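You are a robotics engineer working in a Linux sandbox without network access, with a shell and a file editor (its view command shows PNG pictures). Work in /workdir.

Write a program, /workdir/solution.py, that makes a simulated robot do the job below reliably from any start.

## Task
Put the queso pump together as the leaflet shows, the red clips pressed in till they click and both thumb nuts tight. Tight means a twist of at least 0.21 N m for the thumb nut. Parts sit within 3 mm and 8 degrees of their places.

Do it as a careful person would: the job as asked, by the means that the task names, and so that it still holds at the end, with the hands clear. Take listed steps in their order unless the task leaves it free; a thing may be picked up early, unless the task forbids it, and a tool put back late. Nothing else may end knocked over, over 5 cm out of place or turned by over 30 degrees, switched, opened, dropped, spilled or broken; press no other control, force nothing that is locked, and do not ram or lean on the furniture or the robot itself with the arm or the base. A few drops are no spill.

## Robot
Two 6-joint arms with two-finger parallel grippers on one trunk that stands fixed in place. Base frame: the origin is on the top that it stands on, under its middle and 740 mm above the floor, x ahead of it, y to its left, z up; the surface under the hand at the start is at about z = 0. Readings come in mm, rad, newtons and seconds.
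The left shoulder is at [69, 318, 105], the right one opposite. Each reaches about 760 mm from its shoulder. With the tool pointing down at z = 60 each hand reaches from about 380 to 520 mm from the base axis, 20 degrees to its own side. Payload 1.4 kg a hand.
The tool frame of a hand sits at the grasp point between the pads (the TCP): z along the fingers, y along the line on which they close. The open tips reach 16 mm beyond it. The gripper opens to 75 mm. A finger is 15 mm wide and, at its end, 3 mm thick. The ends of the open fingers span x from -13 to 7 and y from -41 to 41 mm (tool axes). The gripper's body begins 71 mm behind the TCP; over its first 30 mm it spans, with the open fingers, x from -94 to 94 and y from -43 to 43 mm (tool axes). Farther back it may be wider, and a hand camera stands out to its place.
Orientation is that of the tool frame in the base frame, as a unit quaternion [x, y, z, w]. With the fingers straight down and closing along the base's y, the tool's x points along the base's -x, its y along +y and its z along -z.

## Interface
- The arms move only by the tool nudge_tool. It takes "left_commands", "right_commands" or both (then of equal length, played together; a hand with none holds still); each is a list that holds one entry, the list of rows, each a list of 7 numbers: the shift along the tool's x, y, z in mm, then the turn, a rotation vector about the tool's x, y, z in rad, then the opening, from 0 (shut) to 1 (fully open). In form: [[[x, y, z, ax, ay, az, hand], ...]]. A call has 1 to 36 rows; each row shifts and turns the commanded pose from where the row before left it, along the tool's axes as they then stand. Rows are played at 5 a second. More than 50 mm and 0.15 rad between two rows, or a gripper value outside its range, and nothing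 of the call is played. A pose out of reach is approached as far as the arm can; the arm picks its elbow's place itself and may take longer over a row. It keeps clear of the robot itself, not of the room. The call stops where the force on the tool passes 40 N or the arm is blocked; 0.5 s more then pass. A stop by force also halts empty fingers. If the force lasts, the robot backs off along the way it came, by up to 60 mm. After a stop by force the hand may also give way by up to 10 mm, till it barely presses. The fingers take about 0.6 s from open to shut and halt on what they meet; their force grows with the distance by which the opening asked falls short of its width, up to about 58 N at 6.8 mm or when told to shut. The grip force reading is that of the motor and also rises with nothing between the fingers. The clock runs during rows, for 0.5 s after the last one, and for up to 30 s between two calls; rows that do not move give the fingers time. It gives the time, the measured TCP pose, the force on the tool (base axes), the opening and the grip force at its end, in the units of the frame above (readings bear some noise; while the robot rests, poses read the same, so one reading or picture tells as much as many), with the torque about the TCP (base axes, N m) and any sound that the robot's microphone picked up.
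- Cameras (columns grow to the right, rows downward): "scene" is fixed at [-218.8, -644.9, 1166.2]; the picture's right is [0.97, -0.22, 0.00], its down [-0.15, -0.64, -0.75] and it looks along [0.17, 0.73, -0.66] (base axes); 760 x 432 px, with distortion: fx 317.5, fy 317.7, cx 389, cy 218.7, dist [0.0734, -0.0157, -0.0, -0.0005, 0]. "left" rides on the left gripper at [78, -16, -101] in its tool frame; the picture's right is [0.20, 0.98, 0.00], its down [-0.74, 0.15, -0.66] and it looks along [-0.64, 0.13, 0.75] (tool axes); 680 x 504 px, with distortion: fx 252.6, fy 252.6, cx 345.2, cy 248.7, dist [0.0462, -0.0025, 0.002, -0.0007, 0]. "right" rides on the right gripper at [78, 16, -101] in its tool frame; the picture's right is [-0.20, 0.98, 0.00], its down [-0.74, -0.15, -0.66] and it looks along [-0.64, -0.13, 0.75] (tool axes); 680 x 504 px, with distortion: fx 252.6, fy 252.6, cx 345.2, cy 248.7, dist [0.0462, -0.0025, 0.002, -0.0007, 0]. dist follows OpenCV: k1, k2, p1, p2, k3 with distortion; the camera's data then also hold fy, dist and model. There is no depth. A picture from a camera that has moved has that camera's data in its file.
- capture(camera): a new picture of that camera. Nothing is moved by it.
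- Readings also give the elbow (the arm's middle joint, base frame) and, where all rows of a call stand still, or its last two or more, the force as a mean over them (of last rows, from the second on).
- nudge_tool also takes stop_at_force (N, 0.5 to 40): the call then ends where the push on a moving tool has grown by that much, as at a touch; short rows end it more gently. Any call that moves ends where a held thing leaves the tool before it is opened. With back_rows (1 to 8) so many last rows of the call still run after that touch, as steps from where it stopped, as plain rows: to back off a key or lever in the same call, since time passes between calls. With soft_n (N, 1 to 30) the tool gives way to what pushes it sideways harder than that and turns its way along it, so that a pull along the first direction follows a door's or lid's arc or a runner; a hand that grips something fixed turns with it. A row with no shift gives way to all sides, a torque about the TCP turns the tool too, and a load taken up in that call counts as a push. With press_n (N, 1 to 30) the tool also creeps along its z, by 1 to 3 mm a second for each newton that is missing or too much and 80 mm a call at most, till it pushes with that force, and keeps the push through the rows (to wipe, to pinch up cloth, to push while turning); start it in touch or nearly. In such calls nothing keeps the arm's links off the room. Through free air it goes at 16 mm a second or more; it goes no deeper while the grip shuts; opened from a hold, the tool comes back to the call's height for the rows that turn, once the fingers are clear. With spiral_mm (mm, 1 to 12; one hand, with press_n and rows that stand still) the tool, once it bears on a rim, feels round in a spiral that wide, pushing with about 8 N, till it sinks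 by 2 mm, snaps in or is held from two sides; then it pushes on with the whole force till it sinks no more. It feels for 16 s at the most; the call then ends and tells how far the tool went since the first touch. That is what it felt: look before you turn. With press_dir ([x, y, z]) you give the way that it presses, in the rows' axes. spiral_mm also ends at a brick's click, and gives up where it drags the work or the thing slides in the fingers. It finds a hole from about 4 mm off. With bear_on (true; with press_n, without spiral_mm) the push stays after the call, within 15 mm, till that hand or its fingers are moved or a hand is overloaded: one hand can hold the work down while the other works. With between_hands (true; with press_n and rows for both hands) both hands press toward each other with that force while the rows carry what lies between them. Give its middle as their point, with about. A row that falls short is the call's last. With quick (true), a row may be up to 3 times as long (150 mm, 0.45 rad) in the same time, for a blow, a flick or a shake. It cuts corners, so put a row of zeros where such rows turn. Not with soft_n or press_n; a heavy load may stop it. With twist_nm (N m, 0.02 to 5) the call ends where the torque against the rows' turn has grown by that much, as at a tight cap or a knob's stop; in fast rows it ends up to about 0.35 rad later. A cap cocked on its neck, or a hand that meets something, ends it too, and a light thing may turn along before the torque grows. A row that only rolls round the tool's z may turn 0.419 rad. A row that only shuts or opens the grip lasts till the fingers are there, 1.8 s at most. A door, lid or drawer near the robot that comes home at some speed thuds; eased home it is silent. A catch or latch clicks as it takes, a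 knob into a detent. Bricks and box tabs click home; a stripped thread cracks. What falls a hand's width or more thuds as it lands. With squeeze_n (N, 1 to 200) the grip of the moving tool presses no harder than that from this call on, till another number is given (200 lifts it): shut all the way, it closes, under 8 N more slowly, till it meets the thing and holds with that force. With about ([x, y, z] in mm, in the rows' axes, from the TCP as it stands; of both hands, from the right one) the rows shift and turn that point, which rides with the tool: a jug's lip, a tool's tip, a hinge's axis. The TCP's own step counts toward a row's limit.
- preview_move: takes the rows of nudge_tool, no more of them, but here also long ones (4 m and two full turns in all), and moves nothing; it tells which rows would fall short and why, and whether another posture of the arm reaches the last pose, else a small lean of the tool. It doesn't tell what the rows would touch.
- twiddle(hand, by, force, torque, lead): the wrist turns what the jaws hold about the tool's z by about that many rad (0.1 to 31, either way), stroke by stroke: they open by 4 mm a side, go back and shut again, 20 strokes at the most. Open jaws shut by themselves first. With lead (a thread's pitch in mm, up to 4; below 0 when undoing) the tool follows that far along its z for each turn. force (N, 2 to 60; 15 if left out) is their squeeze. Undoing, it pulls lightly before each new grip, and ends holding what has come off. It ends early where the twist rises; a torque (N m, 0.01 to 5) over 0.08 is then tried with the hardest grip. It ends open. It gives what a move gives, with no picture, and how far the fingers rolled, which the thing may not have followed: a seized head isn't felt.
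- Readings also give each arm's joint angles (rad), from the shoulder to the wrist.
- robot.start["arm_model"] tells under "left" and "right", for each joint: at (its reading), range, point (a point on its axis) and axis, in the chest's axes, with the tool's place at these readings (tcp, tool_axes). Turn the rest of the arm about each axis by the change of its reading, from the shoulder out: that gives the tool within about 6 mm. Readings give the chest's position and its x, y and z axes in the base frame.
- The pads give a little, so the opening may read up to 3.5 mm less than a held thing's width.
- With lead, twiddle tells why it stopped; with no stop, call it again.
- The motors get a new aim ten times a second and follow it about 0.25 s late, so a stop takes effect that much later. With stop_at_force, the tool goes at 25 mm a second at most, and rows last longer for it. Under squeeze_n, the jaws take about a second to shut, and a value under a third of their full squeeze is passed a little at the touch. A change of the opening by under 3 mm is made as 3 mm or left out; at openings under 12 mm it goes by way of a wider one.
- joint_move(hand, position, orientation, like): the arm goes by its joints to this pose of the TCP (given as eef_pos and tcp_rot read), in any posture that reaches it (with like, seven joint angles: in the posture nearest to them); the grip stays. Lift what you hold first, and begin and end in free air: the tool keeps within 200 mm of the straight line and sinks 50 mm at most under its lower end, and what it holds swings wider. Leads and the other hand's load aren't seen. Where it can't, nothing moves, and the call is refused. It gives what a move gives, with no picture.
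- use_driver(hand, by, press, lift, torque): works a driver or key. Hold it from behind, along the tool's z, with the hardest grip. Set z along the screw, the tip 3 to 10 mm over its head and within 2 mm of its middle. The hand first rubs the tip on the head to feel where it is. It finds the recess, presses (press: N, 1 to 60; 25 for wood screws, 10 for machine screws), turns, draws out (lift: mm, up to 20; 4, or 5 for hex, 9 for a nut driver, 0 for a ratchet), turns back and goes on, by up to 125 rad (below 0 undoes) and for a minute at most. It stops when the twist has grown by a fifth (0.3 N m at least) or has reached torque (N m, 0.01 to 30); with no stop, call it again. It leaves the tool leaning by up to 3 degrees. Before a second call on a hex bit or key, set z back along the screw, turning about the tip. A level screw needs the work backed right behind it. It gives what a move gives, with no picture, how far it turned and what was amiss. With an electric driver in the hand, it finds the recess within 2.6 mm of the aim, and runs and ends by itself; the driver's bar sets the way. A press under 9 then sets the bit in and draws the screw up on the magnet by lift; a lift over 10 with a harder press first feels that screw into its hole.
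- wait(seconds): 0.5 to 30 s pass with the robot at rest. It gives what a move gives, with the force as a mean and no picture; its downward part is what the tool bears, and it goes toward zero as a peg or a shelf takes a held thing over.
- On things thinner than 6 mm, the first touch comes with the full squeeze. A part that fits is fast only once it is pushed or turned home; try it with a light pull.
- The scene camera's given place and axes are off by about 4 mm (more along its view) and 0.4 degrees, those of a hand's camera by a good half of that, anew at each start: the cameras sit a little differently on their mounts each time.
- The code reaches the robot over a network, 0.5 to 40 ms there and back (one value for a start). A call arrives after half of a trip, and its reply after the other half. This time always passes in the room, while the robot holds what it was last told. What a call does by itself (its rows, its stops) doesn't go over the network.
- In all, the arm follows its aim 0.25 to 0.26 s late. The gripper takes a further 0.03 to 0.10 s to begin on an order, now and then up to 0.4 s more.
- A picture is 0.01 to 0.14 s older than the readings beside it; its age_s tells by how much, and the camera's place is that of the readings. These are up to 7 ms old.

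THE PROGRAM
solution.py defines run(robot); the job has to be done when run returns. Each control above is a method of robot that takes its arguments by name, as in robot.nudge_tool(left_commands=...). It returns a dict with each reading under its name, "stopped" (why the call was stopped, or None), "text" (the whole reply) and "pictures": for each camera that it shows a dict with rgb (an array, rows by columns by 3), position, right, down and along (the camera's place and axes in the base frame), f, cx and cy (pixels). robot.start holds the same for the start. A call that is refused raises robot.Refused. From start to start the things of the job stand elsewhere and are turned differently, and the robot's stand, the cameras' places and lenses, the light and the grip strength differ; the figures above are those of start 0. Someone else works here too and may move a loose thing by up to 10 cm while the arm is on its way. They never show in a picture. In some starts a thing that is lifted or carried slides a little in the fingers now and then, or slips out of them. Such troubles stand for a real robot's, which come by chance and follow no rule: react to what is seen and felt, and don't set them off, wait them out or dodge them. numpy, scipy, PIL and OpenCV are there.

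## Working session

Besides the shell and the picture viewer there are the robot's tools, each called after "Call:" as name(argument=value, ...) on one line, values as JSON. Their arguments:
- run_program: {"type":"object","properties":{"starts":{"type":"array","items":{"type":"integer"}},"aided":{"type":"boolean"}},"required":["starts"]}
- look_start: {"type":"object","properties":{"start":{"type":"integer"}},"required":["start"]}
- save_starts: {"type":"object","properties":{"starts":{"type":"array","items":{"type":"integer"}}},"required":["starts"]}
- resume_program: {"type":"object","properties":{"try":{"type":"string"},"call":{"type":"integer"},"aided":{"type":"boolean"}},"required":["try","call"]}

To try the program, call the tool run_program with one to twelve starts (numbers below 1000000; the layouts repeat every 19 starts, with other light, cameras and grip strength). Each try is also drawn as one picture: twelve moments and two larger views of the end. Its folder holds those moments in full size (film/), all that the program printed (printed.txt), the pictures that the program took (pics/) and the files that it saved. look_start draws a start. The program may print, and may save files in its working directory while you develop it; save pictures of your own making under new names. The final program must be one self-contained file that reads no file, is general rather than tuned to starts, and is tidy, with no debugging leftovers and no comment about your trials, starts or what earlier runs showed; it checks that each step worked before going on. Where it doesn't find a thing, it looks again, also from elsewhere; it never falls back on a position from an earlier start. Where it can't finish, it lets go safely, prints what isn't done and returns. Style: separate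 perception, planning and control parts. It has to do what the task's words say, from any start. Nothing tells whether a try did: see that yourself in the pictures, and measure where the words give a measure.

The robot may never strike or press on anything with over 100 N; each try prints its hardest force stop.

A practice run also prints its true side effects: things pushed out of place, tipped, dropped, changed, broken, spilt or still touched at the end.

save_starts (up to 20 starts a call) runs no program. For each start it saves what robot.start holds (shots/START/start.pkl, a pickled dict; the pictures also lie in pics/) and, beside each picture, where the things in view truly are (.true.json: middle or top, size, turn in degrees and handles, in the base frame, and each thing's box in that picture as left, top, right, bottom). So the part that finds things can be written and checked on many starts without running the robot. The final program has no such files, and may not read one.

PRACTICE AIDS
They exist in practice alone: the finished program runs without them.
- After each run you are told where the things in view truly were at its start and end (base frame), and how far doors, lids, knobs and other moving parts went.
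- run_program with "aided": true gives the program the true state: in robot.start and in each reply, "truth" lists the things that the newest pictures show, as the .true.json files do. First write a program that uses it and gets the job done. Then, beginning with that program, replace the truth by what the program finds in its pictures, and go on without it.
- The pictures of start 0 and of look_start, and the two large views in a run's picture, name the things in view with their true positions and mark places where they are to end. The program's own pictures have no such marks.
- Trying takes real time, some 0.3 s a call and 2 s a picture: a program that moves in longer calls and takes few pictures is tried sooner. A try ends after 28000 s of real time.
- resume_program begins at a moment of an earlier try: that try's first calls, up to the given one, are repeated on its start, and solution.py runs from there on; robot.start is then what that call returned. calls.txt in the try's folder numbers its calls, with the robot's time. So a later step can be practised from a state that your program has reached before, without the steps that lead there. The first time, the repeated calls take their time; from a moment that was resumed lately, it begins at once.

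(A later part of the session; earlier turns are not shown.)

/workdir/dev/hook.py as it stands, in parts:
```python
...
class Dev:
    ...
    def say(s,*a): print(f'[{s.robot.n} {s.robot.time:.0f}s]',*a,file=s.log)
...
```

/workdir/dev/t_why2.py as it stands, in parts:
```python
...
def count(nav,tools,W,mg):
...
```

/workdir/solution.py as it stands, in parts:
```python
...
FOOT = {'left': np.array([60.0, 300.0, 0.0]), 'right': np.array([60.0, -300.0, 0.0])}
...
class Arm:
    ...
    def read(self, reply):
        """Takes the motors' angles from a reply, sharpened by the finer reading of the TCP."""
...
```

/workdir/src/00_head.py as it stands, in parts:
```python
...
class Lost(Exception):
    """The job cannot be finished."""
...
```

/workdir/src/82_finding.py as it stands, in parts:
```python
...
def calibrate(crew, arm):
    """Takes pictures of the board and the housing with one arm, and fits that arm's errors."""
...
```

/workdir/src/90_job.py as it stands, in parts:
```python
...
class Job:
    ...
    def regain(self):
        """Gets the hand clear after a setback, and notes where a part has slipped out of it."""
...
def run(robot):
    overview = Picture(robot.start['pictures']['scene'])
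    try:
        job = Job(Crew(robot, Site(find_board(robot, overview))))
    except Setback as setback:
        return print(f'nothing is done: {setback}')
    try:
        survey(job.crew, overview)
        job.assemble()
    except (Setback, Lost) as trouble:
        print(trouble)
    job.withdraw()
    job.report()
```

```bash
cd /workdir; cat src/00_head.py; cat build.py; cat dev/h_job.py; cat dev/hook.py; ls runs | tail -30
```

```text
"""Puts the queso pump together with two soft arms and their hand cameras.

Lengths are in mm, angles in rad, and a pose is a 4 x 4 matrix.  The parts of the program:

  Geometry    poses.
  Shapes      the pump's parts, the furniture and the hand, as convex solids with their edges.
  Kinematics  where an arm truly is, given its readings, and how to get it somewhere.
  Perception  finds things in pictures and fits their edges; calibrates the arms on the housing.
  Planning    chooses grasps, places to turn a part over, views and paths that touch nothing.
  Control     plays paths on the soft joints, grips and presses.
  Job         the leaflet's steps, each one checked before the next.
"""
from contextlib import contextmanager
from copy import copy
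from dataclasses import dataclass, field, replace
from functools import cached_property, lru_cache

import cv2
import numpy as np
from numpy.linalg import norm
from scipy.spatial import ConvexHull
from scipy.spatial.transform import Rotation

DEG = np.pi / 180


class Setback(Exception):
    """A step did not work out; the message says what was seen or felt."""


class Astray(Setback):
    """The housing is no longer where it was."""


class Slipped(Setback):
    """The robot has felt a held thing leave the fingers."""


class Lost(Exception):
    """The job cannot be finished."""


@contextmanager
def noted():
    """Prints a setback instead of passing it on."""
    try:
        yield
    except Setback as setback:
        print(setback)
"""joins src/*.py into one program; with a name, appends that development hook"""
import glob,sys
code='\n\n'.join(open(f).read().rstrip()+'\n' for f in sorted(glob.glob('/workdir/src/[0-9]*.py')))
open('/workdir/dev/pump.py','w').write(code)
if len(sys.argv)>1:
    if sys.argv[1]=='final': open('/workdir/solution.py','w').write(code)
    else: open('/workdir/solution.py','w').write("import os\nos.environ['OMP_NUM_THREADS']='1'\n"+code+'\n\n'+open(f'/workdir/dev/{sys.argv[1]}.py').read())
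import sys; sys.path.insert(0,'/workdir/dev')
import hook
real_run=run
def run(robot):
    dev=hook.Dev(globals(),robot); dev.guard(lambda: real_run(dev.robot))
"""development: logging, overlays and checkpoints around the program whose globals are G"""
import sys,os,pickle,time,traceback,io,json
import numpy as np,cv2
from rec import Rec
from mont import gam,up,flip
np.set_printoptions(precision=2,suppress=True,linewidth=200)
class Dev:
    def __init__(s,G,robot,record=False):
        s.G=G; s.robot=Rec(robot,record); s.out=sys.stdout; s.log=open('log.txt','w',buffering=1); s.n=0; s.t0=time.time(); s.notes=[]; s.job=None
        os.makedirs('ov',exist_ok=True)
        def pr(*a):
            m=' '.join(map(str,a)); s.notes.append(f'[{s.robot.n}] '+m); s.say('!!',m)
        G['print']=pr
        s.patch()
    def say(s,*a): print(f'[{s.robot.n} {s.robot.time:.0f}s]',*a,file=s.log)
    def overlay(s,tag,pic,items,margin=25):
        im=gam(np.ascontiguousarray(pic.rgb[:,:,::-1]),.7); U=[pic.edges_of(b,T)[1] for b,T in items]; A=np.vstack(U[:1]+[np.zeros((0,2))])
        if not len(A): A=np.array([[0,0],pic.size])
        c=(A.min(0)+A.max(0))/2; h=(A.max(0)-A.min(0)).max()/2+margin; lo=np.maximum(c-h,0).astype(int); hi=(c+h).astype(int); im=im[lo[1]:hi[1],lo[0]:hi[0]]
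        f=400/max(im.shape[:2]); im=up(im,f)
        for u,col in zip(U,((0,255,0),(255,0,255),(0,255,255),(255,255,0))):
            for a,b in (u-lo+.5)*f-.5: cv2.circle(im,(int(a*16),int(b*16)),11,col,-1,cv2.LINE_AA,4)
        im=flip(im); s.n+=1; cv2.putText(im,f'{s.n} {tag}',(4,14),0,.5,(0,255,255)); cv2.imwrite(f'ov/{s.n:03d}.jpg',im); return f'ov{s.n}'
    def wrap(s,name,after,owner=None):
        fn=getattr(s.G[owner],name) if owner else s.G[name]
        def w(*a,**k):
            r=fn(*a,**k)
            try: after(r,*a,**k)
            except Exception: s.say('hook error',traceback.format_exc())
            return r
        setattr(s.G[owner],name,w) if owner else s.G.__setitem__(name,w)
    def patch(s):
        G=s.G; g=type('g',(),G); DEG=G['DEG']
        def st(a,b,p): 
            d=G['step_between'](a,b,p); return f'{d[3:].round(1)} {(d[:3]/DEG).round(1)}deg'
        s.st=st
        s.wrap('fit_edges',lambda r,*a,**k: s.__dict__.setdefault('fits',[]).append(r) or s.fits.__delitem__(slice(0,-12)))
        sup=lambda n=1:' '.join(f'{f.support:.2f}/{f.length:.0f}' for f in s.fits[-n:])
        s.sup=sup
        exec(open('/workdir/dev/watch.py').read(),dict(G,G=G,s=s,st=st,sup=sup))
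    # checkpoints
    def named(s):
        G=s.G; d={k:v for k,v in G.items() if isinstance(v,(G['Kind'],G['Body']))}
        d.update({k+'.body':v.body for k,v in list(d.items()) if isinstance(v,G['Kind'])}); d['robot']=s.robot
        d.update({'class '+k:v for k,v in G.items() if isinstance(v,type) and v.__module__==G['Kind'].__module__}); return d
    def save(s,obj,tag):
        ids={id(v):k for k,v in s.named().items()}
        class Pk(pickle.Pickler):
            def persistent_id(p,o): return ids.get(id(o))
            def reducer_override(p,o):
                if type(o).__name__=='Job' and tag!='survey': return (_new,(type(o),),dict({k:v for k,v in o.__dict__.items() if not callable(v)},pictures=[]))
                if type(o).__name__ in CL and not isinstance(o,type): return (_new,(type(o),),o.__dict__)
                return NotImplemented
        CL={k[6:] for k in s.named() if k.startswith('class ')}
        with open(f'ck_{s.robot.n:04d}_{tag}.pkl','wb') as f: Pk(f).dump(obj)
    def load(s,path):
        names=s.named()
        class Un(pickle.Unpickler):
            def persistent_load(p,k): return names[k]
        s.robot.n=int(os.path.basename(path).split('_')[1])
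        return Un(open(path,'rb')).load()
    def guard(s,fn):
        try: fn()
        except Exception: s.notes.append(' '.join(traceback.format_exc().split('\n')[-5:])[-300:]); s.say(traceback.format_exc())
        print(f'sim {s.robot.time:.0f}s real {time.time()-s.t0:.0f}s cpu {time.process_time():.0f}s calls {s.robot.n}; '+' | '.join(s.notes)[:700],file=s.out)
def _new(c): return c.__new__(c)
016_start35
016_start36
019_start1
019_start12
019_start5
019_start7
020_start36
021_start1
021_start5
021_start7
022_start38
022_start40
022_start42
022_start45
022_start48
022_start49
022_start51
022_start54
022_start67
022_start68
023_start143
023_start144
023_start162
023_start163
023_start181
023_start182
023_start78
023_start86
023_start87
023_start89
```

```bash
cd /workdir; cat src/80_crew.py src/82_finding.py src/85_handling.py
```

```text
# ----------------------------------------------------------------------------------------------
# Control: both arms at the site
# ----------------------------------------------------------------------------------------------

@dataclass
class Held:
    """A part in a hand."""
    arm: Arm
    kind: Kind
    grasp: Grasp
    origin: Reach

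    @property
    def pose(self):
        return self.arm.tool @ inverse(self.grasp.pose)

    @property
    def load(self):
        return apply(inverse(self.grasp.pose), self.kind.skin)


class Crew:
    """The two arms at the site: one works while the other waits out of the way."""

    PARKED = {side: np.array([np.sign(foot[1]) * np.pi / 2, 0, -0.1, 1.35, 0, 0]) for side, foot in FOOT.items()}

    def __init__(self, robot, site):
        self.site = site
        self.arms = {side: Arm(robot, side) for side in FOOT}
        self.ready = []              # the arms that are calibrated
        self.working = None
        self.held = None

    @property
    def spare(self):
        """The arm that is not calibrated, if there is one."""
        return next((arm for arm in self.arms.values() if arm not in self.ready), None)

    def wake(self, arm):
        """Gives an arm its first turn."""
        self.park()
        self.rise(arm)
        arm.anchor()

    def navigator(self, arm, without=None):
        """For an arm once it has its turn."""
        others = [(other.model, self.PARKED[other.side] if other is self.working else other.aim)
                  for other in self.arms.values() if other is not arm]
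        return Navigator(arm.model, Terrain(self.site, others, without))

    def planner(self, kind, without=None):
        return Planner(self.site, {arm.side: self.navigator(arm, without) for arm in self.ready}, kind)

    def park(self):
        if self.working:
            self.go(self.working, self.PARKED[self.working.side], FULL_OPENING)
            self.working = None

    def rise(self, arm, opening=0.0):
        """Lifts a hand till it has room to travel, even with its fingers so far open."""
        path = self.navigator(arm).ascent(arm.aim, max(opening, arm.width), self.held and self.held.load)
        if len(path) > 1:
            arm.follow(path, 0.35)

    def go(self, arm, posture, opening=None, rest=0):
        """Takes an arm to a posture, round all that is in the way."""
        if arm is not self.working:
            self.park()
            self.working = arm
        self.rise(arm, opening or 0.0)
        route = self.navigator(arm).route(arm.aim, posture, opening or arm.width, self.held and self.held.load)
        arm.opening = opening or arm.opening
        arm.follow(route, 0.8 if self.held else 1.0, rest)

    def go_above(self, arm, tool, height, opening=None):
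        self.go(arm, self.navigator(arm).above(tool, height, opening or arm.width), opening, rest=2)

    def pictures_from(self, arm, postures):
        pictures = []
        for posture in postures:
            with noted():
                self.go(arm, posture, None if self.held else FULL_OPENING, rest=2)
                pictures.append(arm.picture())
        return pictures

    def look_at(self, points, eyes=(), without=None, facing=Z):
        """A picture of some points, by the working arm unless the other sees them much better."""
        screens, views = self.site.screens(points.mean(0), without), []
        for arm in [self.held.arm] if self.held else self.ready:
            cost, posture = next_view(self.navigator(arm), arm.aim, points, screens, eyes, facing)
            views.append((cost + 1.5 * (arm is not self.working), arm, posture))
        cost, arm, posture = min(views, key=lambda view: view[0])
        return self.pictures_from(arm, [posture]) if np.isfinite(cost) else []

    def look_around(self, points, count, without=None, known=(), facing=Z):
        """Pictures of some points from several sides."""
        pictures = []
        for _ in range(count):
            pictures += self.look_at(points, [picture.eye for picture in [*known, *pictures]], without, facing)
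        return pictures
# ----------------------------------------------------------------------------------------------
# Job: finding things
# ----------------------------------------------------------------------------------------------

AT_FOOT = 95                         # a part this near to an arm's foot may need the other arm


def find_board(robot, overview):
    """The board's rough pose, from the scene camera."""
    board = search_board([overview])
    if board is None:
        board = search_board([Picture(robot.capture(camera='scene')['pictures']['scene'])])
    if board is None:
        raise Setback('the board is not in view')
    return board


def survey(crew, overview):
    """Finds the housing and the parts, and calibrates the arms that are near them."""
    site, pictures, middle = crew.site, [], crew.site.board[1, 3]
    for side in sorted(FOOT, key=lambda side: abs(FOOT[side][1] - middle)):
        if not crew.ready or abs(FOOT[side][1] - middle) < 480:
            pictures += calibrate(crew, crew.arms[side])
    site.heaps, site.surveyed = find_cloth(pictures + [overview], site), True
    mosaic = Mosaic(pictures, site, site.area)
    for kind in (TUBE, COVER, RETAINER, ROTOR, BUSH, CLIP, NUT, ROLLER):
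        search_parts(kind, len(kind.seats), mosaic, site)
    for kind in STEPS:
        while len(site.loose(kind)) < len(kind.seats) and hunt(crew, kind, None, pictures, 4):
            pass
    for part in site.loose():
        if crew.spare and norm(part.middle - FOOT[crew.ready[0].side]) < AT_FOOT:
            with noted():
                calibrate_far(crew, crew.spare, part.middle)


def calibrate(crew, arm):
    """Takes pictures of the board and the housing with one arm, and fits that arm's errors."""
    site, calibration, first = crew.site, Calibration(arm.model), not crew.ready
    crew.wake(arm)
    navigator = crew.navigator(arm)
    pictures = crew.pictures_from(arm, fan_of_views(navigator, site.board))
    picture, fit = search_housing(pictures, site.board)
    for spot in apply(site.board, [(-130, 0, 80), (-130, -170, 80), (-130, 170, 80)]):
        if not fit:
            pictures += crew.pictures_from(arm, varied(views_of(navigator, spot, (280, 340)), [arm.aim], 3))
            picture, fit = search_housing(pictures[-3:], site.board)
    if not fit:
        raise Setback('the housing is not in view')
    if first:
        site.housing = shift((*place_of(fit.pose)[:2], BOARD_TOP)) @ turn(Z, yaw_of(fit.pose))
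    calibration.landmark(HOUSING, site.housing, (0.03, 0.03, *LEVEL[2:]) if first else FIXED)
    calibration.add(HOUSING, picture, fit)
    calibration.solve()
    calibration.use_housing(pictures)
    views = views_of(navigator, apply(calibration.poses[HOUSING], RACE_TOP * Z))
    pictures += crew.pictures_from(arm, varied(views, [arm.aim], 9))
    calibration.use_housing(pictures)
    site.housing = calibration.poses[HOUSING]
    if first:
        site.board = search_board(pictures)
        if site.board is None:
            raise Setback('the board is not in view')
        site.board = fit_edges(BOARD, site.board, pictures, LEVEL, (8, 6, 4, 3, 2), site.furniture).pose
        overhangs = site.inside_board(apply(site.housing, HOUSING.corners)).min() < -20
        calibration.spreads[HOUSING] = (0.03, 0.03, 0.2, 30, 30, 3) if overhangs else LEVEL
    calibration.landmark(BOARD, site.board, LEVEL if first else FIXED)
    for _ in range(3):
        calibration.use_board(pictures, site.furniture)
    site.housing, site.board = calibration.poses[HOUSING], calibration.poses[BOARD]
    arm.trust_command()
    crew.ready.append(arm)
    return pictures


def calibrate_far(crew, arm, place):
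    """Fits the errors of an arm that is needed at a place far from it, on the housing and the board as known."""
    site, calibration = crew.site, Calibration(arm.model)
    crew.park()
    with site.in_doubt():
        crew.wake(arm)
        targets = (apply(site.housing, RACE_TOP * Z), place)
        views = np.vstack([views_of(crew.navigator(arm), target, (300, 350, 400, 450)) for target in targets])
        pictures = crew.pictures_from(arm, varied(views, [arm.aim], 12))
        crew.park()
    screens = site.bodies()[1:]
    found = [(picture, sight(HOUSING, site.housing, picture, 50, screens)) for picture in pictures]
    found = [(picture, fit) for picture, fit in found if fit]
    if not found:
        raise Setback(f'the housing is not in view of the {arm.side} arm')
    calibration.landmark(HOUSING, site.housing, FIXED)
    calibration.landmark(BOARD, site.board, FIXED)
    calibration.add(HOUSING, *max(found, key=lambda pair: pair[1].support))
    calibration.solve()
    calibration.use_housing(pictures, screens)
    for _ in range(3):
        calibration.use_board(pictures, site.furniture)
    arm.trust_command()
    crew.ready.append(arm)


def find_housing_again(crew):
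    """Looks from high up for the housing, which has been moved."""
    site, arm, pictures = crew.site, crew.working, []
    for distances in ((250, 300), (300, 360)):
        with site.in_doubt():
            views = views_of(crew.navigator(arm), apply(site.housing, RACE_TOP * Z), distances)
            pictures += crew.pictures_from(arm, varied(views, [arm.aim], 3))
        _, fit = search_housing(pictures, site.board)
        if fit:
            level = shift((*place_of(fit.pose)[:2], site.housing[2, 3])) @ turn(Z, yaw_of(fit.pose))
            return site.move_housing(fit_edges(HOUSING, level, pictures, (0.01, 0.01, 0.2, 30, 30, 1)).pose)
    raise Setback('the housing is not in view')


def hunt(crew, kind, last_seen, pictures, rounds=8):
    """Looks for one more part, near where it was last seen and then all over; tells whether it is found."""
    site, known = crew.site, len(crew.site.parts)
    places = Grid(*site.area, 20.0).places.reshape(-1, 2)
    places = np.c_[places, site.surface(places) + 10]
    places = places[crew.navigator(crew.working).terrain.height_near(places, 5) < places[:, 2] + 40]
    worth = 1.0 * (np.min([norm(places - FOOT[arm.side], axis=1) for arm in crew.ready], 0) < 580)
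    if last_seen is not None:
        worth *= 0.05 + np.exp(-0.5 * (norm(places[:, :2] - last_seen[:2], axis=1) / 80) ** 2)
    neighbours = norm(places[:, None, :2] - places[:, :2], axis=2) < 60

    def count_in(new):
        for picture in new:
            worth[picture.shows(places, site.furniture) & (norm(places - picture.eye, axis=1) < 400)] *= 0.4

    count_in(pictures)
    for _ in range(rounds):
        for _ in range(3):
            near = neighbours[(neighbours @ worth).argmax()]
            new = crew.look_at(places[near & (worth >= np.median(worth[near]))], [picture.eye for picture in pictures[-2:]])
            pictures += new
            worth[near] *= 0.6
            count_in(new)
        search_parts(kind, 1, Mosaic(pictures, site, site.area), site)
        if len(site.parts) > known:
            return True
    return False
# ----------------------------------------------------------------------------------------------
# Job: taking a part, putting it down, putting it in
# ----------------------------------------------------------------------------------------------

class Handling:
    """Does things with parts, and keeps the site's record of them true."""

    HOVER = 3.5
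    HARDEST = 200

    def __init__(self, crew):
        self.crew, self.site = crew, crew.site
        self.last_seen = None        # where a part was when it went missing
        self.tried = []              # poses of the tool from which nothing has come

    def tries_like(self, tool):
        return sum(norm(step_between(other, tool, FINGERTIP) * (90, 90, 90, 1, 1, 1)) < 45 for other in self.tried)

    def best_of(self, reaches):
        """The cheapest reach; those like earlier tries count as dearer."""
        return min(reaches, key=lambda reach: reach.cost + 1.5 * self.tries_like(reach.tool), default=None)

    def choose(self, parts, sides=None):
        """The part that is easiest to take and put in, and the reach for it if there is any."""
        crew = self.crew
        owners = {reach: part for part in parts for reach in crew.planner(part.kind, part).picks(part.pose, sides, crew.working)}
        reach = self.best_of(owners)
        return owners.get(reach, parts[0]), reach

    def lose(self, part, place):
        self.site.parts.remove(part)
        self.last_seen = place

    def inspect(self, part):
        """Looks at a part from two sides, so as to be sure how it lies."""
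        facing = part.pose[:3, 0] if part.kind is CLIP else Z
        part.close_ups = self.crew.look_around(apply(part.pose, part.kind.skin[::5]), 2, part, facing=facing)
        if part.close_ups and not follow_part(part, part.close_ups, self.site, twins=True):
            self.lose(part, part.middle)
            fit = locate(part.kind, part.pose if part.kind.large else shift(part.middle), part.close_ups, self.site)
            if fit is None:
                raise Setback('it is not where it was')
            part.pose, self.last_seen = fit.pose, None
            self.site.parts.append(part)

    def fetch(self, kind):
        """Takes a loose part, or does what it needs first: a close look, or a push."""
        part, reach = self.choose(self.site.loose(kind))
        failures = sum(norm(apply(tool, FINGERTIP) - part.middle) < kind.body.radius + 10 for tool in self.tried)
        awkward = not reach or reach.opening - reach.grasp.width < 6 or failures > 2
        if part.close_ups is None and (awkward or failures or kind.twins or not kind.rests_flat(part.pose)):
            self.inspect(part)
        elif awkward and (push := self.choose_push(part)):
            self.push(part, push)
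        elif reach:
            self.pick(part, reach)
        elif self.crew.spare:
            calibrate_far(self.crew, self.crew.spare, part.middle)
        else:
            part.close_ups = None
            raise Setback('no grasp reaches it, and it cannot be pushed')

    def choose_push(self, part):
        options = pushes(self.crew.planner(part.kind, part), part, self.crew.planner(part.kind).navigators)
        return min(options, key=lambda push: push.cost + 1.5 * self.tries_like(push.tools[0]), default=None)

    def push(self, part, push):
        """Pushes a part to a roomier place, where it has to be looked for anew."""
        crew, arm = self.crew, self.crew.arms[push.side]
        self.tried.append(push.tools[0])
        crew.go_above(arm, push.tools[0], 30, push.opening)
        land(arm, push.tools[0], 25)
        self.lose(part, part.middle + push.shift)
        postures = arm.model.solve(push.tools)
        arm.follow(postures, 0.12, rest=1)
        arm.follow(postures[-2:-1], 0.2)
        crew.rise(arm)

    def pick(self, part, reach):
        """Takes a loose part, after a last look at it from just above."""
        crew, kind = self.crew, part.kind
        arm = crew.arms[reach.side]
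        pictures = [picture for picture in part.close_ups or () if picture.arm is arm.model and not kind.rests_flat(part.pose)]
        self.tried.append(reach.tool)
        for _ in range(3):
            crew.go_above(arm, reach.tool, 45, reach.opening)
            pictures.append(arm.picture())
            if not follow_part(part, pictures, self.site):
                self.lose(part, part.middle)
                raise Setback('it is not where it was')
            planned, (_, reach) = self.tried.pop(), self.choose([part], [arm.side])
            self.tried.append(reach.tool if reach else planned)
            if reach is None:
                raise Setback('the grasp does not fit')
            if norm(step_between(planned, reach.tool, FINGERTIP) * (60, 60, 60, 1, 1, 1)) < 16:
                break
        else:
            crew.go_above(arm, reach.tool, 45, reach.opening)
        arm.opening, part.close_ups = reach.opening, None
        miss = land(arm, reach.tool, 25)
        if norm(miss) > 5:
            raise Setback(f'the fingers stop {norm(miss):.0f} mm from their place')
        arm.grip(0, kind.squeeze)
        width = arm.width
        if not -5.5 < width - reach.grasp.width < 3:
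            arm.release(reach.opening)
            raise Setback(f'the fingers shut to {width:.0f} mm instead of {reach.grasp.width:.0f}')
        self.site.parts.remove(part)
        self.tried.pop()
        crew.held = Held(arm, kind, first_held(reach, kind, arm.picture()), replace(reach, seat=None, lift=1.5))
        crew.rise(arm)

    def check_grasp(self):
        """Looks at the part in the hand, which may have slid; gives the picture."""
        held = self.crew.held
        picture = held.arm.picture()
        grasp = follow_held(held.kind, held.grasp, picture)
        if grasp is None:
            raise Setback('it does not show between the fingers')
        held.grasp = grasp
        return picture

    def deliver(self, to_seat=True):
        """Takes the held part to its seat, or puts it down to be taken anew."""
        held = self.crew.held
        if to_seat:
            self.check_grasp()
        reach = self.best_of(self.crew.planner(held.kind).places(held.arm, held.grasp, to_seat)) or held.origin
        self.tried.append(reach.tool)
        if reach.seat is None:
            self.put_down(reach)
        else:
            self.put_in(reach)
        self.tried.pop()

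    def let_go(self, opening):
        held = self.crew.held
        part = Part(held.kind, held.pose)
        held.arm.release(opening)
        self.crew.held = None
        self.site.parts.append(part)
        self.crew.rise(held.arm)
        return part

    def put_down(self, reach):
        crew, held = self.crew, self.crew.held
        crew.go_above(held.arm, reach.tool, 20)
        held.grasp = follow_held(held.kind, held.grasp, held.arm.picture()) or held.grasp
        tool = shift((reach.lift - 0.5) * Z) @ reach.pose @ held.grasp.pose
        held.arm.follow(line_of(held.arm, tool, Z, (15, 10, 5, 0)), 0.1, rest=1)
        self.let_go(reach.opening).pose = reach.pose

    def line_up(self, reach):
        """Brings the held part exactly over its seat; gives the run-up and the tool's pose there."""
        crew, site, held = self.crew, self.site, self.crew.held
        kind, arm = held.kind, held.arm
        up = site.housing[:3, 2]
        raised = shift((kind.entry + self.HOVER) * up)
        tool = raised @ reach.tool
        run_up = RunUp(arm, tool, up)
        crew.go(arm, run_up.start(tool))
        for _ in range(4):
            run_up.to(tool)
            picture = self.check_grasp()
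            in_hand = [(kind.body, held.pose)]
            back = register(picture, site, in_hand)
            if kind is ROLLER:
                follow_rotor([picture], site, in_hand)
            wanted = kind.nearest_alike(raised @ back @ site.seat(kind, reach.seat), held.pose)
            tool = wanted @ held.grasp.pose
            miss = step_between(wanted, held.pose, kind.lowest(wanted))
            if norm(miss[3:]) > 15 or norm(miss[:3]) > 12 * DEG:
                raise Setback('it is no longer in line with its seat')
            if norm(miss[3:5]) < 0.8 and norm(miss[:3]) * kind.body.radius < 1.0 and abs(miss[5]) < 1.5:
                break
        return run_up, tool

    def put_in(self, reach):
        """Lowers the held part onto its seat, feeling how far it goes, and lets go of it."""
        held = self.crew.held
        kind, arm = held.kind, held.arm
        run_up, tool = self.line_up(reach)
        way = kind.entry - (THREAD if kind is NUT else reach.lift)
        arm.sounds = ''
        left = way - run_up.insert(tool, self.HOVER, way)
        if left > (min(10, way - 12) if kind in (BUSH, ROTOR, ROLLER) else 2.5):
            raise Setback(f'it sticks {left:.0f} mm above its seat')
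        if kind is CLIP:
            arm.grip(0, self.HARDEST)
            if not press(arm, -run_up.direction, apply(held.pose, kind.body.middle), 42):
                raise Setback('it does not click')
        part = self.let_go(min(reach.opening, held.grasp.width + 7) if kind is ROLLER else reach.opening)
        self.check_seat(part, reach.seat, THREAD * (kind is NUT))

    def look_at_seat(self, part, index, height=0.0):
        """Looks from several sides at a part that has been put in; gives its fit and its miss."""
        site, kind = self.site, part.kind
        part.seat, pictures = index, []
        part.pose = kind.nearest_alike(site.seat(kind, index) @ shift(height * Z), part.pose)
        for _ in range(2):
            skin = apply(part.pose, kind.skin)
            top = skin[skin[:, 2] > part.middle[2]]
            for picture in self.crew.look_around(top[::1 + len(top) // 30], 2, part, pictures):
                register(picture, site)
                pictures.append(picture)
            fit = fit_at_seat(part, part.pose @ shift(-height * Z), pictures, site)
            miss = step_between(part.pose, fit.pose, kind.body.middle)
            seated = fit.support > 0.4 and norm(miss[3:5]) < 2.8 and miss[5] < 3.0 and norm(miss[:2]) < 6 * DEG
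            if seated:
                break
        return seated, fit, miss

    def check_seat(self, part, index, height=0.0):
        """Notes a part as put in if it sits in its seat, or at a height over it."""
        seated, fit, miss = self.look_at_seat(part, index, height)
        if seated:
            part.pose = moved(part.pose, miss * (0, 0, 1, 1, 1, 0), place_of(part.pose))
        elif fit.support > 0.4:
            part.pose, part.seat = fit.pose, None
            raise Setback(f'it lies {norm(miss[3:]):.1f} mm and {norm(miss[:2]) / DEG:.0f} degrees from its seat')
        else:
            self.lose(part, part.middle)
            raise Setback('it does not show in its seat')

    def screw_down(self, nut):
        """Runs a nut down its stud and tightens it."""
        crew, site = self.crew, self.site
        if self.tried:
            self.check_seat(nut, nut.seat, THREAD)
        side, opening, tools = crew.planner(NUT, nut).stroke(site.seat(NUT, nut.seat), crew.working)
        arm, planned = crew.arms[side], site.housing
        self.tried.append(tools[0])
        crew.go_above(arm, tools[0], 30, opening)
        change = register(arm.picture(), site) @ site.housing @ inverse(planned)
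        if norm(step_between(np.eye(4), change, nut.middle)[3:]) > 8:
            raise Setback('its stud is not where it was')
        land(arm, change @ tools[0], 22)
        tight = Screwing(arm, change @ tools, opening, site.seat(NUT, nut.seat)).screw(THREAD / PITCH + 3)
        crew.rise(arm)
        if not tight:
            raise Setback('it does not get tight')
        if not self.look_at_seat(nut, nut.seat)[0]:
            raise Setback('it is tight, but does not show on the cover')
        nut.tight = True
```

```bash
cd /workdir; cat src/70_control.py src/75_touch.py; cat dev/watch.py
```

```text
# ----------------------------------------------------------------------------------------------
# Control
# ----------------------------------------------------------------------------------------------

class Arm:
    """Drives one arm along true joint angles, making up for its errors and its friction."""

    LAG = np.array([4.0, 8.5, 8.0, 9.5, 9.0, 7.5]) * 1e-3      # behind the command, from friction
    DRAG = np.array([0, 0, 0, 0.09, 0.09, 0.09])               # s that the wrist trails the rest
    ROW_TIME, MOST_ROWS = 0.2, 36

    def __init__(self, robot, side):
        self.robot, self.side = robot, side
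        start = robot.start
        tool = shift(start[side + '_eef_pos'])
        tool[:3, :3] = Rotation.from_quat(start[side + '_tcp_rot']).as_matrix()
        picture = Picture(start['pictures'][side])
        self.model = ArmModel(side, start['arm_model'][side]['range'], inverse(tool) @ picture.pose, picture)
        self.opening, self.sounds = FULL_OPENING, ''
        self.read(start)
        self.trust_reading()

    def read(self, reply):
        """Takes the motors' angles from a reply, sharpened by the finer reading of the TCP."""
        angles = np.array(reply[self.side + '_joint angles'])[READ_JOINTS]
        angles = (angles - UPRIGHT_READING) * MIRROR[self.side]
        miss = reply[self.side + '_eef_pos'] - FOOT[self.side] - place_of(link_frames(angles)[6])
        rates = jacobian(angles)[3:]
        self.motors = angles + np.linalg.solve(rates.T @ rates + 170 ** 2 * np.eye(6), rates.T @ miss)
        self.width = reply[self.side + '_gripper_width']
        self.force = np.array(reply[self.side + '_wrist_force'])
        self.torque = np.array(reply[self.side + '_torque'])
        self.sounds += str(reply.get('heard', ''))
        self.reply = reply

    def trust_reading(self):
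        """Takes the arm to be commanded to where it is."""
        self.command = self.motors.copy()
        self.aim, self.aimed_heading = self.joints, np.zeros(6)

    def trust_command(self):
        """Works out anew what the command aims at, after the model has changed."""
        motors = self.command - self.LAG * self.aimed_heading
        self.aim = motors + self.model.slip(motors, self.aimed_heading)

    @property
    def heading(self):
        return np.clip((self.command - self.motors) / self.LAG, -1, 1)

    @property
    def joints(self):
        return self.motors + self.model.slip(self.motors, self.heading)

    @property
    def tool(self):
        return self.model.tool(self.joints)

    def picture(self):
        shot = self.robot.capture(camera=self.side)['pictures'][self.side]
        return Picture(shot, self.model, self.motors, self.heading, self.width)

    def send(self, rows, **options):
        try:
            self.read(self.robot.nudge_tool(**{self.side + '_commands': [rows]}, **options))
        except self.robot.Refused as refusal:
            return f'refused: {refusal}'
        return self.reply['stopped'] or ('fell short' if 'out of reach' in self.reply['text'] else None)

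    def rows_to(self, commands):
        """The rows that take the commanded pose through these postures."""
        tools = link_frames(np.vstack([self.command, commands]))[6]
        rows = []
        for step in inverse(tools[:-1]) @ tools[1:]:
            count = int(max(norm(place_of(step)) / 49, norm(turn_of(step)) / 0.148)) + 1
            part = turn_of(step) / count
            for index in range(count):
                by = apply(turn(part, -index), place_of(step) / count)
                rows.append([*map(float, by), *map(float, part), self.opening / FULL_OPENING])
        return rows

    def commands_for(self, postures):
        """Motor commands that bring the true angles through postures, one in each row's time."""
        steps = np.diff(np.vstack([self.aim, postures]), axis=0)
        headings = []
        for step in steps:
            self.aimed_heading = np.clip(self.aimed_heading + step / 0.003, -1, 1)
            headings.append(self.aimed_heading)
        self.aim, headings = postures[-1], np.array(headings)
        commands = postures - self.model.slip(postures - self.model.errors[:6], headings) + self.LAG * headings
        return commands + self.DRAG * np.vstack([steps[1:], np.zeros(6)]) / self.ROW_TIME

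    def play(self, postures, rest=0):
        """Goes through postures, one to a row, then rests for some rows."""
        trail = np.vstack([self.aim, postures])
        commands = self.commands_for(trail[1:])
        commands = np.vstack([commands] + [commands[-1]] * rest)
        rows = self.rows_to(np.clip(commands, self.model.low + 0.004, self.model.high - 0.004))
        self.command = np.clip(commands[-1], self.model.low + 0.004, self.model.high - 0.004)
        for first in range(0, len(rows), self.MOST_ROWS):
            trouble = self.send(rows[first:first + self.MOST_ROWS])
            if trouble and 'left the tool' in trouble:
                self.trust_reading()
                raise Slipped('it has slipped in the fingers')
            if trouble:
                self.back_off(trail, trouble)
                raise Setback(f'the {self.side} arm was stopped: {trouble}')

    def follow(self, path, speed=1.0, rest=0):
        """Goes along a path, easing in and out; speed is a share of the greatest."""
        path = between(np.vstack([self.aim, path]), 0.03)
        if len(path) > 1:
            tools = link_frames(path)[6]
            steps = inverse(tools[:-1]) @ tools[1:]
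            rows = np.max([norm(place_of(steps), axis=1) / 42, norm(turn_of(steps), axis=1) / 0.125,
                           np.abs(np.diff(path, axis=0)).max(1) / 0.17], axis=0) / speed
            lengths = np.r_[0, np.cumsum(rows)]
            count = np.arange(1, int(lengths[-1]) + 4)
            paces = np.minimum(np.minimum(count, count[::-1]) / 3, 1)
            path = along(path, lengths, np.cumsum(paces) / paces.sum() * lengths[-1])
        self.play(path, rest=rest)

    def back_off(self, trail, trouble):
        """After a stop the command is unknown: sets it anew, and goes back a little along a trail."""
        if trouble != 'fell short':
            rise = link_frames(self.motors)[6][2, :3] * 6
            self.send([[*map(float, rise), 0, 0, 0, self.opening / FULL_OPENING]] * 3)
        self.anchor()
        reached = np.abs(trail - self.joints).max(1).argmin()
        if trouble == 'fell short' and reached:
            commands = self.commands_for(trail[reached - 1::-1][:5])
            self.send(self.rows_to(commands)[:self.MOST_ROWS])
            self.anchor()

    def anchor(self):
        """Commands the arm to where it is read to be."""
        here = self.motors
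        tool = shift(FOOT[self.side]) @ link_frames(here)[6]
        try:
            self.read(self.robot.joint_move(
                hand=self.side, position=place_of(tool).tolist(),
                orientation=Rotation.from_matrix(tool[:3, :3]).as_quat().tolist(),
                like=[float(angle) for angle in self.reply[self.side + '_joint angles']]))
        except self.robot.Refused:
            pass
        self.trust_reading()
        self.command = here

    def grip(self, opening, squeeze=None):
        """Opens the fingers to a width or, with a squeeze in N, shuts them on what lies between."""
        self.opening = float(np.clip(opening, 0, FULL_OPENING))
        self.send(self.rows_to([self.command] * 2), **({'squeeze_n': squeeze} if squeeze else {}))

    def release(self, opening):
        """Opens the fingers, and eases them again if they wedge between things."""
        self.grip(max(opening, self.width + 6))
        if self.width < self.opening - 2:
            self.grip(self.width - 3)
# ----------------------------------------------------------------------------------------------
# Control: the last millimetres
# ----------------------------------------------------------------------------------------------

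def line_of(arm, tool, direction, heights):
    """The postures that have the tool at some heights above a pose."""
    postures = arm.model.solve(shift(np.outer(heights, direction)) @ tool)
    if (arm.model.room(postures) <= 0).any():
        raise Setback(f'a pose is out of the {arm.side} arm\'s reach')
    return postures


def land(arm, tool, height):
    """Comes down on a pose from a height, again if it is missed; gives the miss that is left."""
    trim = np.zeros(6)
    for start in (height, 12, 12):
        postures = line_of(arm, tool, way_up(tool), np.linspace(start, 0, 5))
        arm.follow(postures[:1] + trim, 0.3)
        arm.follow(postures + trim, 0.11, rest=1)
        miss = apply(arm.tool, FINGERTIP) - apply(tool, FINGERTIP)
        if norm(miss[:2]) < 2.2 and abs(miss[2]) < 1.2:
            break
        trim += np.clip(postures[-1] - arm.joints, -0.012, 0.012)
    return miss


class RunUp:
    """Comes down on a pose the same way each time, so that friction leaves the same miss.

    Every joint is given a way of its own to go, also those that the descent hardly needs.
    """

    LEAST = np.array([0.014, 0.012, 0.012, 0.025, 0.03, 0.03])
    SPEED = 0.06

    def __init__(self, arm, tool, direction):
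        self.arm, self.direction, self.trim = arm, direction, np.zeros(6)
        at, below = line_of(arm, tool, direction, (0, -6))
        self.offset = np.copysign(np.maximum(np.abs(at - below) * 14 / 6, self.LEAST), at - below)

    def start(self, tool):
        posture = line_of(self.arm, tool, self.direction, [0])[0] + self.trim + self.offset
        return np.clip(posture, self.arm.model.low + self.arm.model.errors[:6], self.arm.model.high + self.arm.model.errors[:6])

    def to(self, tool, beyond=0.0):
        """Stops at the pose, and learns from the miss, or goes on through it."""
        postures = line_of(self.arm, tool, self.direction, np.linspace(0, -beyond, 4))
        self.arm.follow([self.start(tool)], 0.25)
        self.arm.follow(postures + self.trim, self.SPEED, rest=2)
        if not beyond:
            self.trim += postures[0] - self.arm.joints

    def down(self, tool, depth, speed=0.12):
        """Goes on from where it is to a depth below the pose."""
        reached = (place_of(tool) - place_of(self.arm.model.tool(self.arm.aim - self.trim))) @ self.direction
        self.arm.follow(line_of(self.arm, tool, self.direction, -np.linspace(reached, depth, 6)) + self.trim, speed, rest=1)

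    def insert(self, tool, gap, way):
        """Goes down from a pose, over a gap and on into a fit; tells how far it has got into that."""
        def sunk():
            return (place_of(tool) - place_of(self.arm.tool)) @ self.direction - gap

        for depth in [depth for depth in (8, 15, 25, 35, 45) if depth < way - 1 or depth == 8] + [way + 2]:
            if depth == 8:
                self.to(tool, gap + depth)
            else:
                self.down(tool, gap + depth)
            for radius in (3, 5, 7):
                if sunk() < min(depth - 3, way - 2.5):
                    self.wiggle(radius)
            if sunk() < depth - 6.5:
                break
        return sunk()

    def wiggle(self, radius):
        """Circles once round the present aim, so that a part which bears on a rim can slip in."""
        centre = self.arm.aim
        angles = np.linspace(0, 3 * np.pi, 19)[1:]
        circle = lifted(ring(1, angles), 0) * radius * np.minimum(1, np.minimum(angles, angles[-1] - angles) / 1.5)[:, None]
        self.arm.play(centre + circle @ np.linalg.inv(jacobian(centre))[:, 3:].T, rest=1)


def strain_for(arm, force, point):
    """How much farther the joints must be commanded for the hand to push with a force at a point."""
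    lever = point - place_of(arm.tool)
    return jacobian(arm.joints).T @ np.r_[np.cross(lever, force), force] / 1000 / STIFFNESS


def press(arm, direction, point, most):
    """Pushes ever harder at a point till a click is heard, and eases off; tells whether it was."""
    rest, start = arm.aim, place_of(arm.tool)
    for force in np.arange(6, most + 1, 4):
        if has_clicked(arm) or (place_of(arm.tool) - start) @ direction > 9:
            break
        arm.follow([rest + strain_for(arm, force * direction, point)], 0.1, rest=1)
    arm.follow([rest], 0.2)
    return has_clicked(arm)


def has_clicked(arm):
    return 'snap' in arm.sounds or 'click' in arm.sounds


class Screwing:
    """Turns a nut stroke by stroke.  While it runs, the fingers slip before its thread can strip."""

    RUNNING_SQUEEZE = 28.0
    MET, TIGHT = 0.19, 0.48           # twists in N m as they read, with the wrist's friction

    def __init__(self, arm, tools, opening, axis):
        self.arm, self.opening, self.axis = arm, opening, axis
        self.postures = arm.model.solve(tools)
        self.sunk = arm.model.solve(shift(np.outer(np.linspace(0, -2, len(tools)), axis[:3, 2])) @ tools)
        self.span = np.abs(turn_of(tools[1:] @ inverse(tools[:-1])) @ axis[:3, 2]).sum()

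    @property
    def twist(self):
        """With which the hand turns the nut clockwise."""
        lever = (place_of(self.arm.tool) - place_of(self.axis)) / 1000
        return (self.arm.torque + np.cross(lever, self.arm.force)) @ self.axis[:3, 2]

    def take(self, squeeze):
        self.arm.grip(0, squeeze)
        if not 24 < self.arm.width < 33:
            raise Setback(f'the fingers shut to {self.arm.width:.0f} mm beside the nut')

    def go_back(self):
        self.arm.grip(self.opening)
        reached = norm(self.postures - self.arm.aim, axis=1).argmin()
        self.arm.follow(self.postures[reached::-1], 1.15)

    def stroke(self):
        """Turns the nut through the whole span; tells whether it has come to bear on something."""
        self.take(self.RUNNING_SQUEEZE)
        try:
            self.arm.follow(self.sunk, 1.15)
            met = self.twist > self.MET
        except Slipped:
            met = True
        self.go_back()
        return met

    def screw(self, turns):
        """Goes on for so many turns at most; tells whether the nut got tight."""
        return any(self.stroke() and self.tighten() for _ in range(int(turns * 2 * np.pi / self.span) + 1))

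    def tighten(self):
        """Goes on in short steps with the hardest grip; tells whether the twist got high enough."""
        self.take(200)
        lengths, twists = np.linspace(0, self.span, len(self.postures)), [0]
        for angle in np.arange(0.03, min(self.span, 0.8), 0.03):
            self.arm.play(along(self.postures, lengths, [angle]), rest=1)
            twists.append(self.twist)
            if min(twists[-2:]) > self.TIGHT - 0.12 and twists[-1] > self.TIGHT:
                break
        self.go_back()
        return max(twists) > self.TIGHT
# what the development hook logs
def on_follow_part(r,part,pictures,site,twins=False): s.say(' follow_part',part.kind.name,r,sup(2),part.middle.round(1),f'tilt {tilt_of(part.pose)/DEG:.0f}',s.overlay('part',pictures[-1],[(part.kind.body,part.pose)]))
s.wrap('follow_part',on_follow_part)
def on_first(r,reach,kind,pic): s.say(' first_held',sup(),st(inverse(reach.grasp.pose),inverse(r.pose),kind.body.middle),f'w {pic.opening:.1f}',s.overlay('first',pic,[(kind.body,pic.tool@inverse(r.pose))]))
s.wrap('first_held',on_first)
def on_held(r,kind,grasp,pic): s.say(' follow_held',sup(2),r and st(inverse(grasp.pose),inverse(r.pose),kind.body.middle),f'w {pic.opening:.1f}',s.overlay('held',pic,[(kind.body,pic.tool@inverse((r or grasp).pose)),(HOUSING,s.job.site.housing)],45))
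s.wrap('follow_held',on_held)
s.wrap('follow_housing',lambda r,pic,site,held=(): s.say('  housing',sup(),st(site.housing,r,70*Z)))
s.wrap('land',lambda r,*a: s.say(' land miss',r.round(1)))
def on_seat(r,part,seat,pictures,site):
    kind=part.kind
    s.say(' at seat',kind.name,f'{r.support:.2f}',st(part.pose,r.pose,kind.body.middle),[s.overlay('seat',p,[(kind.body,r.pose)]) for p in pictures])
    s.save((part,seat,pictures,site),'seat_'+kind.name)
s.wrap('fit_at_seat',on_seat)
def reach_text(r): return r and f'{r.side} cost {r.cost:.1f} seat {r.seat} w {r.grasp.width:.0f}/{r.opening:.0f} at {place_of(r.tool).round()} lean {180-tilt_of(r.tool)/DEG:.0f}'
s.wrap('choose',lambda r,*a: s.say('choose',r[0].kind.name,reach_text(r[1])),'Handling')
s.wrap('places',lambda r,*a: s.say('places',len(r),r and reach_text(r[0])),'Planner')
def on_run(r,self,tool,*a,**k): s.say('  run',a,'tip miss',st(tool,self.arm.tool,FINGERTIP),'F',self.arm.force)
for n in ('to','down'): s.wrap(n,on_run,'RunUp')
s.wrap('wiggle',lambda r,self,*a: s.say('  wiggle',a,place_of(self.arm.tool).round(1),'F',self.arm.force),'RunUp')
def on_send(r,self,rows,**k):
    extra={a:b for a,b in self.reply.items() if 'sound' in a or 'hear' in a}
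    if r or extra: s.say('  reply',r,extra)
    if r=='fell short': s.say('   TEXT',self.reply['text'].split('out of reach')[1].split('\n')[0][:200],'rows',len(rows),'motors',self.motors); s.save((s.job,rows,getattr(s,'trail',None)),'short')
s.wrap('send',on_send,'Arm')
s.wrap('advance',lambda r,self,kind: (s.say('DONE',kind.name),s.save(self,kind.name)),'Job')
s.wrap('pick',lambda r,self,part,reach: s.save(s.job,'picked_'+part.kind.name),'Handling')
s.wrap('__init__',lambda r,self,*a: setattr(s,'job',self),'Job')
s.wrap('inspect',lambda r,self,part: (s.say('inspected',part.kind.name,[s.overlay('insp',p,[(part.kind.body,part.pose)]) for p in part.close_ups or ()]),s.save(s.job,'insp_'+part.kind.name)),'Handling')
def on_push(r,self,part,push): t=f'push {part.kind.name} {part.middle.round()} by {push.shift.round()} c{push.cost:.1f} lean {180-tilt_of(push.tools[0])/DEG:.0f} z{apply(push.tools,FINGERTIP)[[0,1,-1],2].round()}'; s.say('PUSHED',t); s.notes.append(t)
s.wrap('push',on_push,'Handling')
s.wrap('hunt',lambda r,crew,kind,last,*a: s.say('hunt',kind.name,last if last is None else last.round(),r,r and crew.site.parts[-1].middle.round()))
s.pictures=[]
s.wrap('calibrate',lambda r,*a: s.pictures.extend(r))
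def on_survey(r,crew,*a):
    s.job.pictures=s.pictures; s.save(s.job,'survey'); site=crew.site; s.job.pictures=[]
    s.say('housing',place_of(site.housing).round(1),f'{yaw_of(site.housing)/DEG:.1f}','parts',[(p.kind.name,p.middle.round().tolist()) for p in site.parts])
s.wrap('survey',on_survey)
gb=Screwing.go_back
def go_back(self): s.say(f'  twist {self.twist:.2f} span {self.span/DEG:.0f}'); gb(self)
Screwing.go_back=go_back
s.wrap('tighten',lambda r,self: s.say('  tighten',r),'Screwing')
s.wrap('press',lambda r,arm,*a: s.say('  press',r))

pl=Arm.play
def play(self,postures,rest=0): s.trail=(self.aim,self.command,np.array(postures),self.opening,self.width); return pl(self,postures,rest)
Arm.play=play
s.wrap('calibrate_far',lambda r,crew,arm,place: s.say('far arm',(arm.model.errors[:9]/DEG).round(1),arm.model.errors[9:12].round(1)))
def on_use_board(r,self,*a): s.say('  calib',[sum(b is k for b,*_ in self.sightings) for k in (HOUSING,BOARD)])
s.wrap('use_board',on_use_board,'Calibration')
```

```bash
cd /workdir; python3 - <<'E'
import re
def sub(f,a,b):
    s=open(f).read(); assert s.count(a)==1,(f,a,s.count(a)); open(f,'w').write(s.replace(a,b))
sub('src/00_head.py','''@contextmanager
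def noted():
    """Prints a setback instead of passing it on."""
    try:
        yield
    except Setback as setback:
        print(setback)
''','''# A sum that has nothing to go on, such as a fit to an empty view, counts as a setback too.
SETBACKS = (Setback, ArithmeticError, LookupError, ValueError, RuntimeError, cv2.error)


@contextmanager
def noted():
    """Prints a setback instead of passing it on."""
    try:
        yield
    except SETBACKS as setback:
        print(setback)
''')
sub('src/90_job.py','''            except Setback as setback:
                print(f'{kind.name}: {setback}')''','''            except SETBACKS as setback:
                print(f'{kind.name}: {setback}')''')
sub('src/90_job.py','''            except Setback as setback:
                print(setback)
                self.regain()
''','''            except SETBACKS as setback:
                print(setback)
                self.regain()
''')
sub('src/90_job.py','''    except Setback as setback:
        return print(f'nothing is done: {setback}')''','''    except SETBACKS as setback:
        return print(f'nothing is done: {setback}')''')
sub('src/90_job.py','''    except (Setback, Lost) as trouble:''','''    except (*SETBACKS, Lost) as trouble:''')
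sub('src/82_finding.py','''    for side in sorted(FOOT, key=lambda side: abs(FOOT[side][1] - middle)):
        if not crew.ready or abs(FOOT[side][1] - middle) < 480:
            pictures += calibrate(crew, crew.arms[side])
''','''    nearer, other = sorted(FOOT, key=lambda side: abs(FOOT[side][1] - middle))
    for side in 2 * ([nearer, other] if abs(FOOT[other][1] - middle) < 480 else [nearer]):
        if crew.arms[side] not in crew.ready:
            with noted():
                pictures += calibrate(crew, crew.arms[side])
    if not crew.ready:
        raise Lost('the housing is not found')
''')
sub('dev/hook.py','''s.say('!!',m)
''','''s.say('!!',m)
            e=sys.exc_info()[1]
            if e is not None and not isinstance(e,(G['Setback'],G['Lost'])): s.say(traceback.format_exc()); s.notes.append('TRACEBACK')
''')
E
cat src/42_housing.py | sed -n 60,135p; python3 build.py h_job; python3 -c "import ast;ast.parse(open('solution.py').read())"
```

```text
class Calibration:
    """Fits an arm's errors, and the poses of some landmarks, to that arm's sightings of them."""

    UNEXPLAINED = np.diag(np.r_[np.full(3, 0.09 * DEG), np.full(3, 0.3)] ** 2)

    def __init__(self, arm):
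        self.arm = arm
        self.poses, self.guesses, self.spreads = {}, {}, {}
        self.sightings = []

    def landmark(self, body, pose, spread):
        self.poses[body], self.guesses[body], self.spreads[body] = pose, pose, spread

    def add(self, body, picture, fit):
        to_camera = np.kron(np.eye(2), picture.from_world[:3, :3])
        doubt = to_camera @ np.linalg.inv(fit.information + 1e-4 * np.eye(6)) @ to_camera.T
        point = apply(inverse(fit.pose) @ picture.pose, 200 * Z)
        lever = np.eye(6)
        lever[3:, :3] = np.cross(np.eye(3), (picture.from_world @ fit.pose)[:3, :3] @ (point - body.middle)).T
        whiten = np.linalg.cholesky(np.linalg.inv(4 * lever @ doubt @ lever.T + self.UNEXPLAINED)).T
        self.sightings.append((body, picture, picture.from_world @ fit.pose, point, whiten))

    def misses(self, unknowns):
        """What the sightings leave unexplained with these errors and steps of the landmarks."""
        self.arm.errors, steps = np.split(unknowns, [len(self.arm.USUAL)])
        for (body, guess), step in zip(self.guesses.items(), steps.reshape(-1, 6)):
            self.poses[body] = moved(guess, step, place_of(guess))
        bodies, pictures, seen, points, whiten = zip(*self.sightings)
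        motors, headings = np.array([p.motors for p in pictures]), np.array([p.heading for p in pictures])
        cameras = self.arm.tool(motors + self.arm.slip(motors, headings)) @ self.arm.camera
        expected = inverse(cameras) @ np.array([self.poses[body] for body in bodies])
        misses = step_between(seen @ shift(points), expected @ shift(points), np.zeros(3))
        return (np.array(whiten) @ misses[..., None])[..., 0]

    def solve(self):
        steps = [step_between(guess, self.poses[body], np.zeros(3)) for body, guess in self.guesses.items()]
        unknowns = np.concatenate([self.arm.errors, *steps])
        usual = np.r_[self.arm.USUAL, np.zeros(6 * len(steps))]
        spread = np.concatenate([self.arm.SPREAD, *self.spreads.values()])
        for attempt in range(3):
            misses = self.misses(unknowns)
            trust = 1 / np.sqrt(1 + np.sum(misses ** 2, 1, keepdims=True) / 16) if attempt else 1.0
            rates = np.array([(trust * (self.misses(unknowns + 1e-3 * probe) - misses) / 1e-3).ravel()
                              for probe in np.diag(spread)]).T
            pull = rates.T @ (trust * misses).ravel() + (unknowns - usual) / spread
            unknowns = unknowns - spread * np.linalg.solve(rates.T @ rates + np.eye(len(spread)), pull)
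        self.misses(unknowns)

    def pictures_of(self, wanted):
        return [picture for body, picture, *_ in self.sightings if body is wanted]

    def use_housing(self, pictures, screens=()):
        """Adds each picture that shows the housing, those nearest to a known posture first."""
        waiting = [picture for picture in pictures if picture not in self.pictures_of(HOUSING)]
        while waiting:
            known = np.array([picture.motors for picture in self.pictures_of(HOUSING)])
            picture = min(waiting, key=lambda other: norm(known - other.motors, axis=1).min())
            waiting.remove(picture)
            picture.place_camera()
            fit = sight(HOUSING, self.poses[HOUSING], picture, 26 if len(known) < 4 else 12, screens)
            if fit:
                self.add(HOUSING, picture, fit)
                self.solve()
        for picture in pictures:
            picture.place_camera()

    def use_board(self, pictures, screens):
        """Adds the board's edges as each picture shows them."""
        self.sightings = [sighting for sighting in self.sightings if sighting[0] is not BOARD]
        for picture in pictures:
            fit = sight(BOARD, self.poses[BOARD], picture, 0, screens)
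            if fit:
                self.add(BOARD, picture, fit)
        self.solve()
        for picture in pictures:
            picture.place_camera()
```

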